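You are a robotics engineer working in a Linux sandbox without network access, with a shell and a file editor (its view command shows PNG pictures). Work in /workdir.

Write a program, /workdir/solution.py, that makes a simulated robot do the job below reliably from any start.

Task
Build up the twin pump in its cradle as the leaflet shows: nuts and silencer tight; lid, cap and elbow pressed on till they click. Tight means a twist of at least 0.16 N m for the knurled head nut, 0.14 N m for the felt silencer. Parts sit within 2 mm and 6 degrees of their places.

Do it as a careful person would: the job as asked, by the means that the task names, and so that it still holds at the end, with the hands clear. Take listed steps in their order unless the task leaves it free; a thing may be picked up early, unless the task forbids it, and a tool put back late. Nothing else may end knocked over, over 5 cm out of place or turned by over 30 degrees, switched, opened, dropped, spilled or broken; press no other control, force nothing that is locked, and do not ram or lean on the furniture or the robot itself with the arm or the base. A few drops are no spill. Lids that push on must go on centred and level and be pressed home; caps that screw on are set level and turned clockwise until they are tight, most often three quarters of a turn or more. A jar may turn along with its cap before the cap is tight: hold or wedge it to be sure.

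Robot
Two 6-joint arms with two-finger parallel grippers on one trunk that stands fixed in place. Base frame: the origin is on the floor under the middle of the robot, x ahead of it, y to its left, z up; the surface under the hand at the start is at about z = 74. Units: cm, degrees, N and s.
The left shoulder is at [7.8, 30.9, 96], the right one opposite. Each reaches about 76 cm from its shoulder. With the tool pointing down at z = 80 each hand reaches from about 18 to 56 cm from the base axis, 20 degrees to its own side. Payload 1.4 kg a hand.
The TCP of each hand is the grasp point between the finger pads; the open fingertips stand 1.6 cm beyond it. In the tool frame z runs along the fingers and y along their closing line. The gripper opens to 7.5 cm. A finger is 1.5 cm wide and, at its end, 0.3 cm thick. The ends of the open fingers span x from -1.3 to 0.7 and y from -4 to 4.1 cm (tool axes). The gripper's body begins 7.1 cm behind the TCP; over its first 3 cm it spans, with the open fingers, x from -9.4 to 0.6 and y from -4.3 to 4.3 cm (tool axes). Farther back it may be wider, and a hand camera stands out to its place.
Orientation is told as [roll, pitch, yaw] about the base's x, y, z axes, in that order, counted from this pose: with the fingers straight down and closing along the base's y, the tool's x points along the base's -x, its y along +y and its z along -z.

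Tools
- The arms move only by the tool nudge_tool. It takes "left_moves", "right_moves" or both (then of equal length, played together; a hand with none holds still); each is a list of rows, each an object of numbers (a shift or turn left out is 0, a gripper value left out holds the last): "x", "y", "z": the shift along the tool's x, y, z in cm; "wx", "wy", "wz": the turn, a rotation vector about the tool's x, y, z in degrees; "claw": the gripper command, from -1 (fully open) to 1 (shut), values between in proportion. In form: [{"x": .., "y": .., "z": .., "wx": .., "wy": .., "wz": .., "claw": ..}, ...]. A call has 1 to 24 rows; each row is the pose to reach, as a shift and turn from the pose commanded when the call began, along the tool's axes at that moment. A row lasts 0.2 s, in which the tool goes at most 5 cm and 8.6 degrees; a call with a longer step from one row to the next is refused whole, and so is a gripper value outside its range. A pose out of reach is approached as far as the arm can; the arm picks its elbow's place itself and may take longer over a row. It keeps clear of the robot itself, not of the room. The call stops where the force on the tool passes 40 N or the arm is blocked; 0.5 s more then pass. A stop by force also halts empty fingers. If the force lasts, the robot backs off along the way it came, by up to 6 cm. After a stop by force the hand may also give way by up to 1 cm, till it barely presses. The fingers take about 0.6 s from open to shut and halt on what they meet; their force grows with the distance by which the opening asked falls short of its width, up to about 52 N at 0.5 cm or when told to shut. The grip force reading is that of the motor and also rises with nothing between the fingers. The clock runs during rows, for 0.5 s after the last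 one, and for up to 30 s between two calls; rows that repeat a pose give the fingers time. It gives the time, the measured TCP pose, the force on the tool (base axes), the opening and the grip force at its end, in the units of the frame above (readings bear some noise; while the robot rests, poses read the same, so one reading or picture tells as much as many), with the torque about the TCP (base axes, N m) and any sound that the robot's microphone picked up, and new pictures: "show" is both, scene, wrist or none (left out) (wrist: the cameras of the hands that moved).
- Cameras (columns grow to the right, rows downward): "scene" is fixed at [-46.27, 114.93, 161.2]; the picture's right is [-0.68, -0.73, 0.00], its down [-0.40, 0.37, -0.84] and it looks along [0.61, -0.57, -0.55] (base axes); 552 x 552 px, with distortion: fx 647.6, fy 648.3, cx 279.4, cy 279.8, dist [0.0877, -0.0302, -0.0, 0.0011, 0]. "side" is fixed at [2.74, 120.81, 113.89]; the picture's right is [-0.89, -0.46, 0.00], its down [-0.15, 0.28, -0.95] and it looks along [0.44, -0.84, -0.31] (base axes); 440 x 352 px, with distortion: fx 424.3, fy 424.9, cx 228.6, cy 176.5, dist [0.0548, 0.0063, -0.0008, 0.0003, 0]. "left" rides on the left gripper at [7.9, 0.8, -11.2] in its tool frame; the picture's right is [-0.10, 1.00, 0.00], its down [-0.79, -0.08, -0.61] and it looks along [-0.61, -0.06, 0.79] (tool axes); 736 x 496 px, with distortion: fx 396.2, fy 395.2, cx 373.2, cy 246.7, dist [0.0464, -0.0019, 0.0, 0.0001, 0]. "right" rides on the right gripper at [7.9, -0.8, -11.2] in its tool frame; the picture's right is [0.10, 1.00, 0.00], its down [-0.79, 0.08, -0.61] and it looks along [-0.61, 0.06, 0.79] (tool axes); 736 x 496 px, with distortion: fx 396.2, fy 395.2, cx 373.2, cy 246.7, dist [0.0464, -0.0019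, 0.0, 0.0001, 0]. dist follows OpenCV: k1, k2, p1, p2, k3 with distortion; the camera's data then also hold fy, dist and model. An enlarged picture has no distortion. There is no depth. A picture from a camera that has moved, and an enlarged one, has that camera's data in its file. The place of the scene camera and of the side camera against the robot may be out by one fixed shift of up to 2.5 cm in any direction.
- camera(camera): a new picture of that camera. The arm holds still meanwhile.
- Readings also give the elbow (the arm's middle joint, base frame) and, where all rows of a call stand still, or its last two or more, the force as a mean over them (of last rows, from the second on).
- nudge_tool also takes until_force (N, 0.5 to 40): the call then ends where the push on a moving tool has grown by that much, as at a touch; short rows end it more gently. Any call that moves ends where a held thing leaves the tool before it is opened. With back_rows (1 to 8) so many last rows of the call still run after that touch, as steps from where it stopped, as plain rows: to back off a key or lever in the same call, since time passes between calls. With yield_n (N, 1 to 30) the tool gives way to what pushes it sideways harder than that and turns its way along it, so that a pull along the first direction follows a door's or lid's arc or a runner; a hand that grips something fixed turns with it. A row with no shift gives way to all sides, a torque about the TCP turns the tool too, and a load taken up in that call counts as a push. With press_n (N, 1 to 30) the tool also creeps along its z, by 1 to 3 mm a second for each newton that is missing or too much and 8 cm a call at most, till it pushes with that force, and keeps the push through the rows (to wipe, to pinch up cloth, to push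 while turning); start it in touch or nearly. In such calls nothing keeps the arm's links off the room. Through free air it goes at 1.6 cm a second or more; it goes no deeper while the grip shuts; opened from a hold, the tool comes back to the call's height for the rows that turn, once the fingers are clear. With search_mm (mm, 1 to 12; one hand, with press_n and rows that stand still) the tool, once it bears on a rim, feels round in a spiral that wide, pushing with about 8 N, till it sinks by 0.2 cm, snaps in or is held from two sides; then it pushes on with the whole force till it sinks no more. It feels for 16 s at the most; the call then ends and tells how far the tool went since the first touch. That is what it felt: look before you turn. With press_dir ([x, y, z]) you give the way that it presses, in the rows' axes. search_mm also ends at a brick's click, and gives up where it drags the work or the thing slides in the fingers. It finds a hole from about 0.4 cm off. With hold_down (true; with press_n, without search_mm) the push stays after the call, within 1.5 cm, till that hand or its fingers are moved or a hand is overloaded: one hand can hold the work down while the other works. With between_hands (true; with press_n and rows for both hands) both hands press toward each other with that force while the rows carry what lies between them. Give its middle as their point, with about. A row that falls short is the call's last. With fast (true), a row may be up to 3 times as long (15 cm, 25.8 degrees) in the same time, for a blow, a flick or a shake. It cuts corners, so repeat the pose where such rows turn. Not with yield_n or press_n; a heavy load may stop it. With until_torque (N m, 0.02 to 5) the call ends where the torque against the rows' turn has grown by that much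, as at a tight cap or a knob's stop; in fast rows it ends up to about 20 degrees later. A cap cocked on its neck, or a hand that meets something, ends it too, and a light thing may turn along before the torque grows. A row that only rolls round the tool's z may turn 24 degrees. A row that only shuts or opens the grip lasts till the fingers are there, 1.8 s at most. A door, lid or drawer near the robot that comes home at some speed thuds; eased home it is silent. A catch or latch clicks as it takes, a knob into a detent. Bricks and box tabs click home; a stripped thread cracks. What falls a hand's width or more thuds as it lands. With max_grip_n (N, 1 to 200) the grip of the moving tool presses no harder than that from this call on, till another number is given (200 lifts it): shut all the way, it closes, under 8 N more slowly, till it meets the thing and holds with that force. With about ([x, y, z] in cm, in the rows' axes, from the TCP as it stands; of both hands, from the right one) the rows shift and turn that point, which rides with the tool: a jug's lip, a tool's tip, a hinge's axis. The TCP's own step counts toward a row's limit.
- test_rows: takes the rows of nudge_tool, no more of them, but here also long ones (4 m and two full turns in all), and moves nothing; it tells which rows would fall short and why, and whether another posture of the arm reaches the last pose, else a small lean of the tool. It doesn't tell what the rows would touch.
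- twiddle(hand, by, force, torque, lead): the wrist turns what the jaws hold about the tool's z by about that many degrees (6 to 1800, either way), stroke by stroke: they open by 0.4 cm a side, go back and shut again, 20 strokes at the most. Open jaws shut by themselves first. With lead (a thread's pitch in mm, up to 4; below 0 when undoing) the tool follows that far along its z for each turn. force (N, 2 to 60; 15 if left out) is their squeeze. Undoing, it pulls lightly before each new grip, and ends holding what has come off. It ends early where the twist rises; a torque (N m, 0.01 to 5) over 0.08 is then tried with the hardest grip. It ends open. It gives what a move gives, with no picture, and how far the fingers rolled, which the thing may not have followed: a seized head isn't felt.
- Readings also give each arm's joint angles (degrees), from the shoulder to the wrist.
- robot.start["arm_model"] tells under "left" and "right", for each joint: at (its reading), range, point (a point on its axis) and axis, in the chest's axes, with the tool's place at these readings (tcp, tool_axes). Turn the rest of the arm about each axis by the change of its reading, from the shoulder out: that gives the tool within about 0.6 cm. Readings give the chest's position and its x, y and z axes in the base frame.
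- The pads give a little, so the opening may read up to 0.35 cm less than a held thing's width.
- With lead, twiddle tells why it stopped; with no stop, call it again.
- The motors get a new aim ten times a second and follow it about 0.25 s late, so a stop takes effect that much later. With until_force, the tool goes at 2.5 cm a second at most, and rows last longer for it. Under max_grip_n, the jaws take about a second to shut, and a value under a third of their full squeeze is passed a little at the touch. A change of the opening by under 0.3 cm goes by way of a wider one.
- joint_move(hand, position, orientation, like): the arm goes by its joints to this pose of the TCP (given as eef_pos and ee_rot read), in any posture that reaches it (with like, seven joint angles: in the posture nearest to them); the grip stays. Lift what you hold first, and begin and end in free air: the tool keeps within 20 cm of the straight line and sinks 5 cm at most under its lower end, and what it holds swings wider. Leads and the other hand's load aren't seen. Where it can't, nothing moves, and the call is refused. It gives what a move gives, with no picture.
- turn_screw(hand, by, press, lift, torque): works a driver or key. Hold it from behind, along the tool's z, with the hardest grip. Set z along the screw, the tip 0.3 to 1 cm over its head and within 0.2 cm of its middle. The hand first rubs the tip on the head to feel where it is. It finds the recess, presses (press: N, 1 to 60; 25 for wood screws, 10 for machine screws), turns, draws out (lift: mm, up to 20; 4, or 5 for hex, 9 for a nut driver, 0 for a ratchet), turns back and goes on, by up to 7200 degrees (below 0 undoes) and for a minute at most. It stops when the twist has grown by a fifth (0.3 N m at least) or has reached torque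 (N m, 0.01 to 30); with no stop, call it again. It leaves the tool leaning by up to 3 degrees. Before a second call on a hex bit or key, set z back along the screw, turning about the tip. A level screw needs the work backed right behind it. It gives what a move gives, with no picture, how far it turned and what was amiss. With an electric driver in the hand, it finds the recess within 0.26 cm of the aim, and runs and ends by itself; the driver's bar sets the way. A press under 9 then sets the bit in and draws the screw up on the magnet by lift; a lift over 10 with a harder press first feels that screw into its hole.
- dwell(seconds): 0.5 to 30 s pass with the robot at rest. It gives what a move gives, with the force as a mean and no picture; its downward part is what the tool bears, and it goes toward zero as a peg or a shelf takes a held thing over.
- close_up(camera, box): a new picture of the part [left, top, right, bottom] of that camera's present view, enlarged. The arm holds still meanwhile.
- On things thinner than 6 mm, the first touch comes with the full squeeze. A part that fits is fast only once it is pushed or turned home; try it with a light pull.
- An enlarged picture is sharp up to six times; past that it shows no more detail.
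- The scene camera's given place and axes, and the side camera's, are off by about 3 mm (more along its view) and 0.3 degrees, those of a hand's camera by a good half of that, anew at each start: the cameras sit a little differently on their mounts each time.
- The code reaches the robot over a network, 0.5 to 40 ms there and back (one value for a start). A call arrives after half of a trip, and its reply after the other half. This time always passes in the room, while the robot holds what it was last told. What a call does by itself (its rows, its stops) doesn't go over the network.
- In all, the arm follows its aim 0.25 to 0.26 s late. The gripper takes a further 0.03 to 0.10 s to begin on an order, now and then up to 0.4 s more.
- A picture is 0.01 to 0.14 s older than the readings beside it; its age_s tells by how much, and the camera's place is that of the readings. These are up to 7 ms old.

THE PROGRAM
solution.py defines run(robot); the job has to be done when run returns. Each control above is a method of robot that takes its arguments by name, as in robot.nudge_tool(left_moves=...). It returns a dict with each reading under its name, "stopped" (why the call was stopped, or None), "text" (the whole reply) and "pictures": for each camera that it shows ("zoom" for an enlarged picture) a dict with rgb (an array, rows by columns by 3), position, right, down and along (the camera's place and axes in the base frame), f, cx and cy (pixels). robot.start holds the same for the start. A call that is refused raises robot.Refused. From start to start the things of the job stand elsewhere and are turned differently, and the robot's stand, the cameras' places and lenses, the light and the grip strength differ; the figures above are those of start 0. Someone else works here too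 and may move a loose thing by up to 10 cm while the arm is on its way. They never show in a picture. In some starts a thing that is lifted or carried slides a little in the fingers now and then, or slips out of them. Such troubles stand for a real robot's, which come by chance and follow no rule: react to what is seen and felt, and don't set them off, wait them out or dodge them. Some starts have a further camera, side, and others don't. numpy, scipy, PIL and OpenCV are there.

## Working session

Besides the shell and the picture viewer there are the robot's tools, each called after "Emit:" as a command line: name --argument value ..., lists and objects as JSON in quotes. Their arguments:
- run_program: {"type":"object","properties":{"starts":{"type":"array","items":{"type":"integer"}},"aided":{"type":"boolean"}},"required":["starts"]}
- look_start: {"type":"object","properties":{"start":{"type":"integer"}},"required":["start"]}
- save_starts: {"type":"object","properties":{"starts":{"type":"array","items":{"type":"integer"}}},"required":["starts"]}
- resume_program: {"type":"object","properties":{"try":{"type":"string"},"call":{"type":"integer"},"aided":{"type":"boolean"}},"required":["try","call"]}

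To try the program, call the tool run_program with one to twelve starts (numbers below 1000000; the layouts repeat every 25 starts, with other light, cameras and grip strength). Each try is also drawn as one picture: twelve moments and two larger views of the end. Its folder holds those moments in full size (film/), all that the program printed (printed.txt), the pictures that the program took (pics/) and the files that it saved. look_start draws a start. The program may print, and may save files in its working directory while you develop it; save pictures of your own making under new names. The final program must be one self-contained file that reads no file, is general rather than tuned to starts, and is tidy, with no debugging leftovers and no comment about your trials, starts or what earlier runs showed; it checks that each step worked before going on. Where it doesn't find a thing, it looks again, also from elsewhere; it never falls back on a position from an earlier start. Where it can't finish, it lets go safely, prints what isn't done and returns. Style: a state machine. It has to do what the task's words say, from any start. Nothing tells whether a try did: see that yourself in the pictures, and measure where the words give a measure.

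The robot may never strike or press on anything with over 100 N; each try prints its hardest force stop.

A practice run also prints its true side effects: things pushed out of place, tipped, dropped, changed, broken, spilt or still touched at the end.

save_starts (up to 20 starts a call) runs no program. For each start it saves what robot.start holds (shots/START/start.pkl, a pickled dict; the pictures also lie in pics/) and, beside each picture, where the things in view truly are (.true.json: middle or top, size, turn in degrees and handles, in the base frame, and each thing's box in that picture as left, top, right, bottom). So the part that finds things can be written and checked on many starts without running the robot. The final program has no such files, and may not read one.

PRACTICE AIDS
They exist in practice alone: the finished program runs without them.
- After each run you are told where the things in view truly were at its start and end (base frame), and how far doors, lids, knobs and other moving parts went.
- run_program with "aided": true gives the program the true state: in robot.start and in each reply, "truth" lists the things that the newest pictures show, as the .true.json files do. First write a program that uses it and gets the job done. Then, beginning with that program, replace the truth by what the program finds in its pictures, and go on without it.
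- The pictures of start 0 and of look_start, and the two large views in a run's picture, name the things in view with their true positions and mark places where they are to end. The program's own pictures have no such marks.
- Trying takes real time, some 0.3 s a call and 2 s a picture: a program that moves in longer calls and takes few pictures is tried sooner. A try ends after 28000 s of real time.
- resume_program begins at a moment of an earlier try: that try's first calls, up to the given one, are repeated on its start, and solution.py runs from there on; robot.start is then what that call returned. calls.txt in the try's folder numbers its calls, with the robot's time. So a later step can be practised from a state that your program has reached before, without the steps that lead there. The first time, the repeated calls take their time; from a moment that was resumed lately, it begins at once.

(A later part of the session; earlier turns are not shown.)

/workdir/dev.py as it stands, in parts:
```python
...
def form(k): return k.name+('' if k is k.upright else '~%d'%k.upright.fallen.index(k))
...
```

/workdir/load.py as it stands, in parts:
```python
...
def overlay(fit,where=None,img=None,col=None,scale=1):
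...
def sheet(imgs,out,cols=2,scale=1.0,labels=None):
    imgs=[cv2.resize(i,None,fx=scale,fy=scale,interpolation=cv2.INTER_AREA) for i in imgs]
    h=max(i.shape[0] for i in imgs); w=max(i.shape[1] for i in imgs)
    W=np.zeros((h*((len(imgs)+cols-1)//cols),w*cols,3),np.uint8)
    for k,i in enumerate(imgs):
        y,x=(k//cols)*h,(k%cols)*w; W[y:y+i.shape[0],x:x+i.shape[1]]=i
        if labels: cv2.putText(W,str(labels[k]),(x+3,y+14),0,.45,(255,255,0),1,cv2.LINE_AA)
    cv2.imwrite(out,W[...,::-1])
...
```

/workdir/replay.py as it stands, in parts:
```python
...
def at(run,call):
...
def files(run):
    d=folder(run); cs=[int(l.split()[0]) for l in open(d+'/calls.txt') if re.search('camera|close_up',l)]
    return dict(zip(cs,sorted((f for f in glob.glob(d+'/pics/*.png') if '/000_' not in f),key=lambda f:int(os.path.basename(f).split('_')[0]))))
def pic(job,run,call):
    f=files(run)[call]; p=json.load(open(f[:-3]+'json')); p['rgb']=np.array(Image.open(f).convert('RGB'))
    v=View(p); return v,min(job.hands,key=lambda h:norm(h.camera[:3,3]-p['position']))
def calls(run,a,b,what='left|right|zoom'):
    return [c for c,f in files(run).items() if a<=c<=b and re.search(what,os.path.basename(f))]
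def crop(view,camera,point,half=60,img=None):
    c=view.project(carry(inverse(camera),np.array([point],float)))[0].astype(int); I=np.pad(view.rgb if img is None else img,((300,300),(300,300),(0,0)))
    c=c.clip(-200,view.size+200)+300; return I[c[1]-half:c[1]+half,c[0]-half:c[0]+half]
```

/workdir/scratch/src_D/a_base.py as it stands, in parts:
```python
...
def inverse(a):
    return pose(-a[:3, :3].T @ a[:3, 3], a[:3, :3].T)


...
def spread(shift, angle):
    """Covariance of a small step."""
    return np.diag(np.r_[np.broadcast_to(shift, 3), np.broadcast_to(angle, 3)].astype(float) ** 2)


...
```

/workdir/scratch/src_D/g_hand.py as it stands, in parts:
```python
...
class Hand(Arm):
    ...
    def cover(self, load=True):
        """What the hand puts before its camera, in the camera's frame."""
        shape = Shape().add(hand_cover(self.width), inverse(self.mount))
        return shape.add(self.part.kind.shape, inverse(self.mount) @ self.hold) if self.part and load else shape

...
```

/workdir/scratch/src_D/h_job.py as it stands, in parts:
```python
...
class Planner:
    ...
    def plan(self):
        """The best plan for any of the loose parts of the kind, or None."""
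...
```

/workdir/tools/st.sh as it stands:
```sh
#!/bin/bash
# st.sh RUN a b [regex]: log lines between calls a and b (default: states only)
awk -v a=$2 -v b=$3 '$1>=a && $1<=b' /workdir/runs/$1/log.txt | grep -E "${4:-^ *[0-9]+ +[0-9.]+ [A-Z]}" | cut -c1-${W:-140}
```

View /workdir/tmp.png

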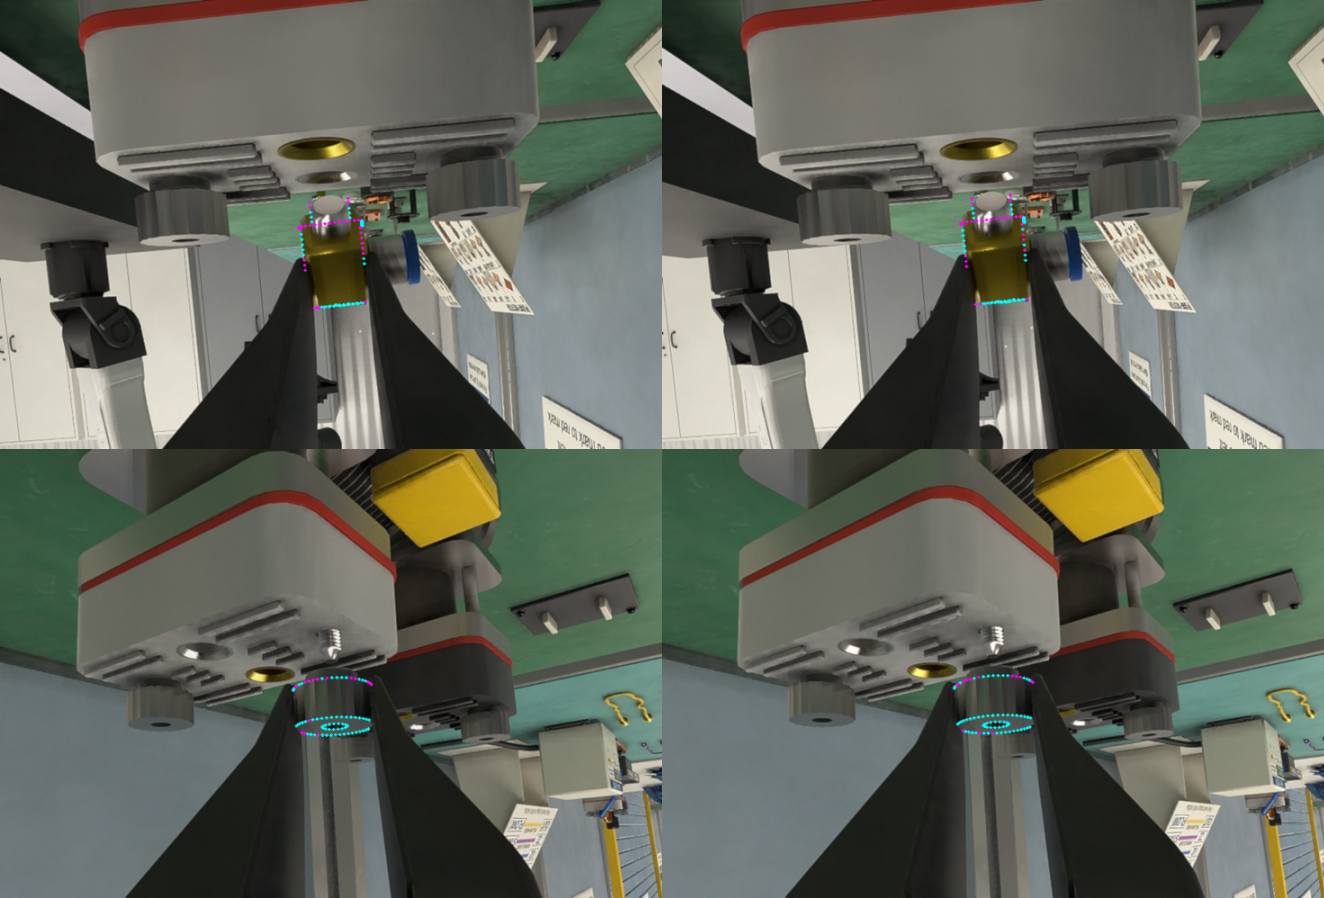

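```bash
cd /workdir && cat > scratch/e4.py <<'E'
from replay import *
run='034_start193'; ims=[]; labs=[]
def show(c,ck=None):
    j=at(run,c); v,h=pic(j,run,c); J=at(run,ck or c); p=J.plan.part
    f=Fit(v,p.kind.shape,inverse(h.camera)@p.pose,spread(.3,2),h.cover(False)).run(2,600); I=overlay(f)
    if 'zoom' not in files(run)[c]: I=cv2.resize(crop(v,h.camera,p.place+UP,80,I),None,fx=3,fy=3)
    ims.append(I); labs.append('%d %s %.2f'%(c,form(p.kind),f.score))
for c in (1751,1784,1791,1793): show(c)
print(calls(run,2013,2140,'zoom'))
for c in calls(run,2013,2140,'zoom')[:8]: show(c)
sheet(ims,'tmp.png',4,0.5,labs)
E
./py scratch/e4.py;  W=150 tools/st.sh 034_start193 1999 2140 "APPROACH|hold|see |grip|sink|TROUBLE|fit elbow" | head -90
```

```text
[2016, 2026, 2028, 2037, 2040, 2042, 2051, 2070, 2072, 2083, 2105, 2114, 2116, 2124]
1999 2450.2    grip 7.50 -> 7.49 0.00
2001 2455.6    fit elbow 0.68 91 [-0.06  0.07 -0.01  0.87  1.11 -0.74]
2001 2455.6    fit elbow 0.67 99 [-0.04  1.13 -0.    0.61  1.1  -1.05]
2001 2455.6    hold [-0.06  0.07 -0.01  0.87  1.11 -0.74]
2004 2459.3    sink 0.36 0.37 [  2.55 -17.87  -0.04  -0.07   0.15  79.4 ] [-3.2  2.1  2.6] 2
2005 2460.0    sink 0.15 0.11 [  2.54 -17.87  -0.15  -0.07   0.15  79.4 ] [-2.6  1.5  2.9] 2
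2006 2460.8    sink 0.15 -0.02 [  2.63 -17.9   -0.13  -0.13  -0.05  79.4 ] [-2.6  1.4  3.5] 2
2007 2461.5    sink 0.15 0.03 [  2.68 -18.02  -0.16  -0.34  -0.35  79.41] [-2.5  2.3  5.2] 2
2010 2464.3    grip 1.73 -> 1.75 0.00
2011 2465.2    grip 2.36 -> 2.33 0.00
2012 2466.3    grip 3.06 -> 3.02 0.00
2013 2468.1 APPROACH elbow left elbow at [39.7  8.3] tilt 0 cost 0.8 -> seat cpu 246
2016 2471.5    fit elbow 0.39 169 [-0.05 -0.44 -0.02 -0.01  0.24 -1.84]
2016 2471.5    see False [39.66  8.31 74.  ] 80.17 tips [39.7   8.17 83.91]
2017 2474.6    grip 7.50 -> 7.47 0.10
2022 2488.4 APPROACH elbow left elbow~0 at [41.7  8.5] tilt -5 cost 8.8 -> [41.5  8.3] cpu 262
2023 2502.6    grip 4.40 -> 4.39 0.00
2026 2506.4    fit elbow~0 0.81 224 [ 0.01 -0.01  0.02 -0.17 -1.95 -0.49]
2028 2509.5    fit elbow~0 0.04 222 [-0.03  0.01  0.01 -1.52 -0.18 -0.14]
2028 2509.5    see False [41.68  8.45 74.01] 170.36 tips [41.65  8.68 76.23]
2028 2509.5 TROUBLE take
2030 2511.7    grip 5.59 -> 5.54 0.00
2033 2515.7    grip 7.50 -> 7.49 0.20
2033 2515.7 APPROACH elbow left elbow~0 at [41.7  8.5] tilt 5 cost 8.8 -> [41.5  8.3] cpu 271
2034 2524.1    grip 4.40 -> 4.36 0.10
2037 2525.6    fit elbow~0 0.04 223 [-0.05  0.22 -0.    0.64 -0.43  0.97]
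2037 2525.6    see False [41.68  8.45 74.  ] 170.36 tips [41.36  8.54 82.57]
2037 2525.6 APPROACH elbow left elbow~0 at [50.5  7.6] tilt 10 cost 9.1 -> [41.5  6.3] cpu 279
2040 2535.7    fit elbow~0 0.80 223 [-0.08  0.03  0.01 -1.58  0.32  0.64]
2042 2538.4    fit elbow~0 0.79 221 [ 0.01  0.07 -0.   -2.16 -2.1   0.29]
2048 2544.1    grip 3.40 -> 3.37 0.20
2049 2545.0    grip 0.00 -> 2.64 49.60
2051 2547.1    fit elbow~0 0.78 116 [ 0.04 -0.12 -0.01 -0.01 -1.03 -0.29]
2051 2547.1    fit elbow~0 0.80 112 [ 0.05 -0.13 -0.01 -0.21 -1.2  -0.27]
2051 2547.1    hold [ 0.04 -0.12 -0.01 -0.01 -1.03 -0.29]
2053 2551.2    fit elbow~0 0.75 109 [ 0.01 -0.08 -0.05 -0.24 -1.67 -1.01]
2053 2551.2    fit elbow~0 0.81 103 [-0.08 -0.07 -0.17 -0.19 -3.03 -1.11]
2053 2551.2    hold [ 0.01 -0.08 -0.05 -0.24 -1.67 -1.01]
2056 2554.7    sink 0.30 0.22 [  4.4  -19.96   0.03   0.35   0.5   79.47] [0.3 0.1 1.2] 2
2057 2555.5    sink 0.17 0.25 [  4.33 -19.9   -0.22   0.48   0.8   79.17] [-0.6 -0.4  2.2] 2
2058 2556.2    sink 0.15 0.01 [  4.38 -19.95  -0.24   0.37   0.69  79.44] [-6.1  2.1  2.7] 2
2059 2556.9    sink 0.15 -0.02 [  4.39 -19.98  -0.22   0.36   0.59  79.44] [-0.6 -0.8  1.8] 2
2062 2559.9    grip 3.05 -> 3.03 0.00
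2063 2561.1    grip 3.70 -> 3.73 0.00
2064 2562.2    grip 4.40 -> 4.41 0.10
2065 2563.9 APPROACH elbow right elbow~0 at [41.2  6.3] tilt 51 cost 8.4 -> [29.5 -5.7] cpu 292
2067 2580.2    grip 4.40 -> 4.40 0.00
2070 2584.7    fit elbow~0 0.82 155 [ 0.2   0.03  0.06 -0.27  1.91 -0.87]
2072 2587.8    fit elbow~0 0.81 177 [-0.04  0.06  0.01  0.33  0.95  0.09]
2080 2594.8    grip 3.40 -> 3.43 0.00
2081 2595.8    grip 0.00 -> 2.58 50.50
2083 2597.9    fit elbow~0 0.75 123 [-0.06 -0.14 -0.06 -0.23 -0.82 -0.03]
2083 2597.9    fit elbow~0 0.77 126 [-0.16 -0.15 -0.1  -1.79  5.63  0.38]
2083 2597.9    hold [-0.06 -0.14 -0.06 -0.23 -0.82 -0.03]
2087 2604.9    fit elbow 0.70 121 [-0.07 -0.1   0.01  0.37 -0.16 -0.09]
2087 2604.9    fit elbow 0.74 123 [-0.37 -0.1  -0.22  0.5   5.99  0.74]
2087 2604.9    hold [-0.07 -0.1   0.01  0.37 -0.16 -0.09]
2092 2610.0    sink 0.37 0.32 [ -7.02 -31.71   0.03   0.68  -1.6  -40.33] [-5.3 -1.9  2.9] 0
2093 2610.8    sink 0.17 0.32 [ -6.98 -31.74  -0.29   0.15  -1.73 -40.43] [-0.2 -1.2  2.5] 0
2094 2611.5    sink 0.15 0.01 [ -6.99 -31.74  -0.3    0.15  -1.73 -40.43] [-3.1 -2.   2.8] 0
2095 2612.2    sink 0.15 0.01 [ -6.99 -31.73  -0.31   0.15  -1.73 -40.43] [-3.3 -1.7  4.5] 0
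2098 2615.2    grip 3.05 -> 3.10 0.10
2099 2616.3    grip 3.70 -> 3.70 0.00
2100 2617.3    grip 4.40 -> 4.39 0.40
2101 2619.0 APPROACH elbow left elbow at [30.1 -5.5] tilt 0 cost 0.7 -> seat cpu 296
2105 2628.3    fit elbow 0.27 176 [ 0.14 -0.64 -0.01  0.02  0.03 -0.93]
2105 2628.3    see False [30.12 -5.54 74.  ] -39.93 tips [29.87 -6.61 84.09]
2106 2631.9    grip 7.50 -> 7.53 0.00
2108 2636.3 APPROACH elbow right elbow~3 at [29.9 -6.5] tilt 0 cost 1.2 -> [31.5 -3.7] cpu 303
2111 2649.4    grip 3.06 -> 3.10 0.00
2114 2653.1    fit elbow~3 0.82 170 [ 0.03  0.03  0.02 -0.35  0.03 -0.61]
2116 2655.8    fit elbow~3 0.84 165 [ 0.06 -0.01  0.01 -0.39  0.55  0.19]
2121 2660.5    grip 2.06 -> 2.10 0.00
2122 2661.5    grip 0.00 -> 1.51 50.60
2124 2663.4    fit elbow~3 0.90 114 [ 0.01 -0.01 -0.02 -0.32  0.54 -0.07]
2124 2663.4    hold [ 0.01 -0.01 -0.02 -0.32  0.54 -0.07]
2126 2668.1    fit elbow~3 0.65 116 [ 0.01 -0.02 -0.04  0.68 -0.09  0.11]
2126 2668.1    fit elbow~3 0.75 106 [ 0.1  -0.18 -0.55  0.08 -9.1   2.77]
2126 2668.1    hold [ 0.1  -0.18 -0.55  0.08 -9.1   2.77]
2129 2671.5    sink 0.28 0.32 [ -5.63 -29.85  -0.12  -0.47   0.38 119.53] [-1.8 -3.4  1. ] 0
2130 2672.2    sink 0.15 -0.01 [ -5.61 -29.82  -0.11  -0.34   0.32 119.54] [-0.8 -1.7  1.1] 0
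2131 2673.0    sink 0.15 -0.00 [ -5.62 -29.82  -0.11  -0.44   0.29 119.56] [-0.4 -2.   0.1] 0
2134 2676.3    grip 1.75 -> 1.71 0.20
2135 2677.4    grip 2.36 -> 2.31 0.00
2136 2678.3    grip 3.06 -> 3.02 0.10
2137 2680.1 APPROACH elbow left elbow~3 at [31.3 -3.8] tilt 40 cost 0.8 -> seat cpu 307
2139 2686.0    grip 3.06 -> 3.09 0.10
```

View /workdir/tmp.png

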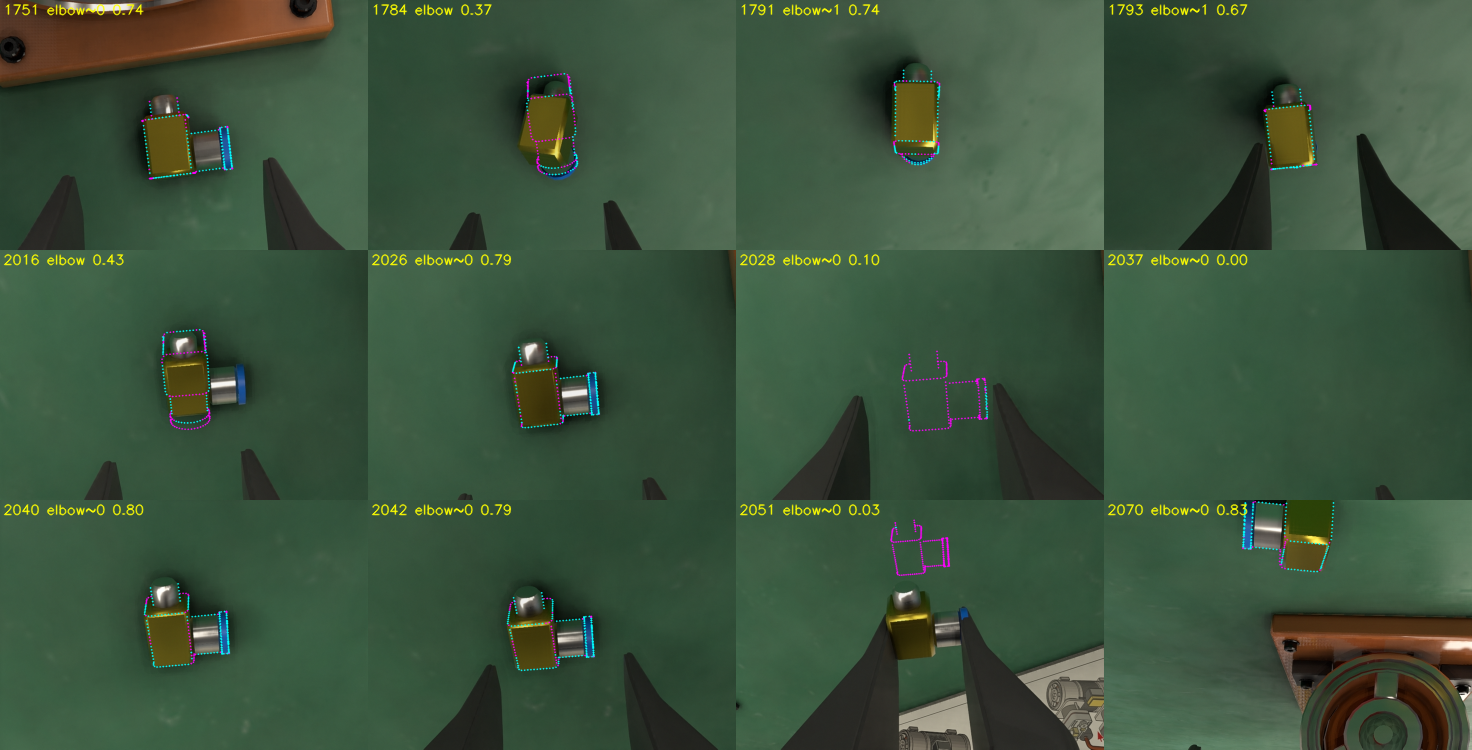

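```bash
cd /workdir; ls; wc -l src/*.py; find . -type f | wc -l; ls runs | tail -30; cat tools/build.sh; cat tools/freeze.sh; ps aux | grep -c sleep
```

```text
__pycache__
dev.py
devlib.py
frozen
kin.py
load.py
mon.txt
pics
protos.py
py
replay.py
runs
scratch
shots
solution.py
src
start0
tmp.png
tmp2.png
tools
   118 src/a_base.py
   420 src/b_vision.py
   174 src/c_parts.py
   277 src/c_parts_kinds.py
   376 src/d_arm.py
    97 src/e_route.py
   228 src/f_bench.py
   527 src/g_hand.py
   596 src/h_job.py
  2813 total
6209
033_start175
033_start176
033_start177
033_start178
033_start179
033_start180
033_start181
033_start182
033_start183
033_start184
033_start185
033_start190
034_start186
034_start187
034_start188
034_start189
034_start191
034_start192
034_start193
034_start194
034_start195
034_start196
034_start197
034_start198
#!/bin/sh
# builds the self-contained program into $1 (default solution.py)
cd /workdir
./py - "$@" <<'PY'
import glob,sys,re
parts=[open(f).read().strip('\n') for f in sorted(glob.glob('/workdir/src/*.py'))]
text='\n\n\n'.join(parts)+'\n'
text=re.sub(r'\n{4,}','\n\n\n',text)
out=sys.argv[1] if len(sys.argv)>1 else 'solution.py'
compile(text,out,'exec'); open(out,'w').write(text); print(out,len(text.split('\n')),'lines')
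PY
#!/bin/bash
# freezes src for a dev batch and writes the dev stub
cd /workdir; rm -rf frozen STOP; cp -r src frozen
cat > solution.py <<'P'
import os, sys
sys.path[:0] = ['/workdir/scratch', '/workdir']
os.environ['SRC'] = '/workdir/frozen'
from dev import *


def run(robot):
    dev_run(robot)
P
1
```

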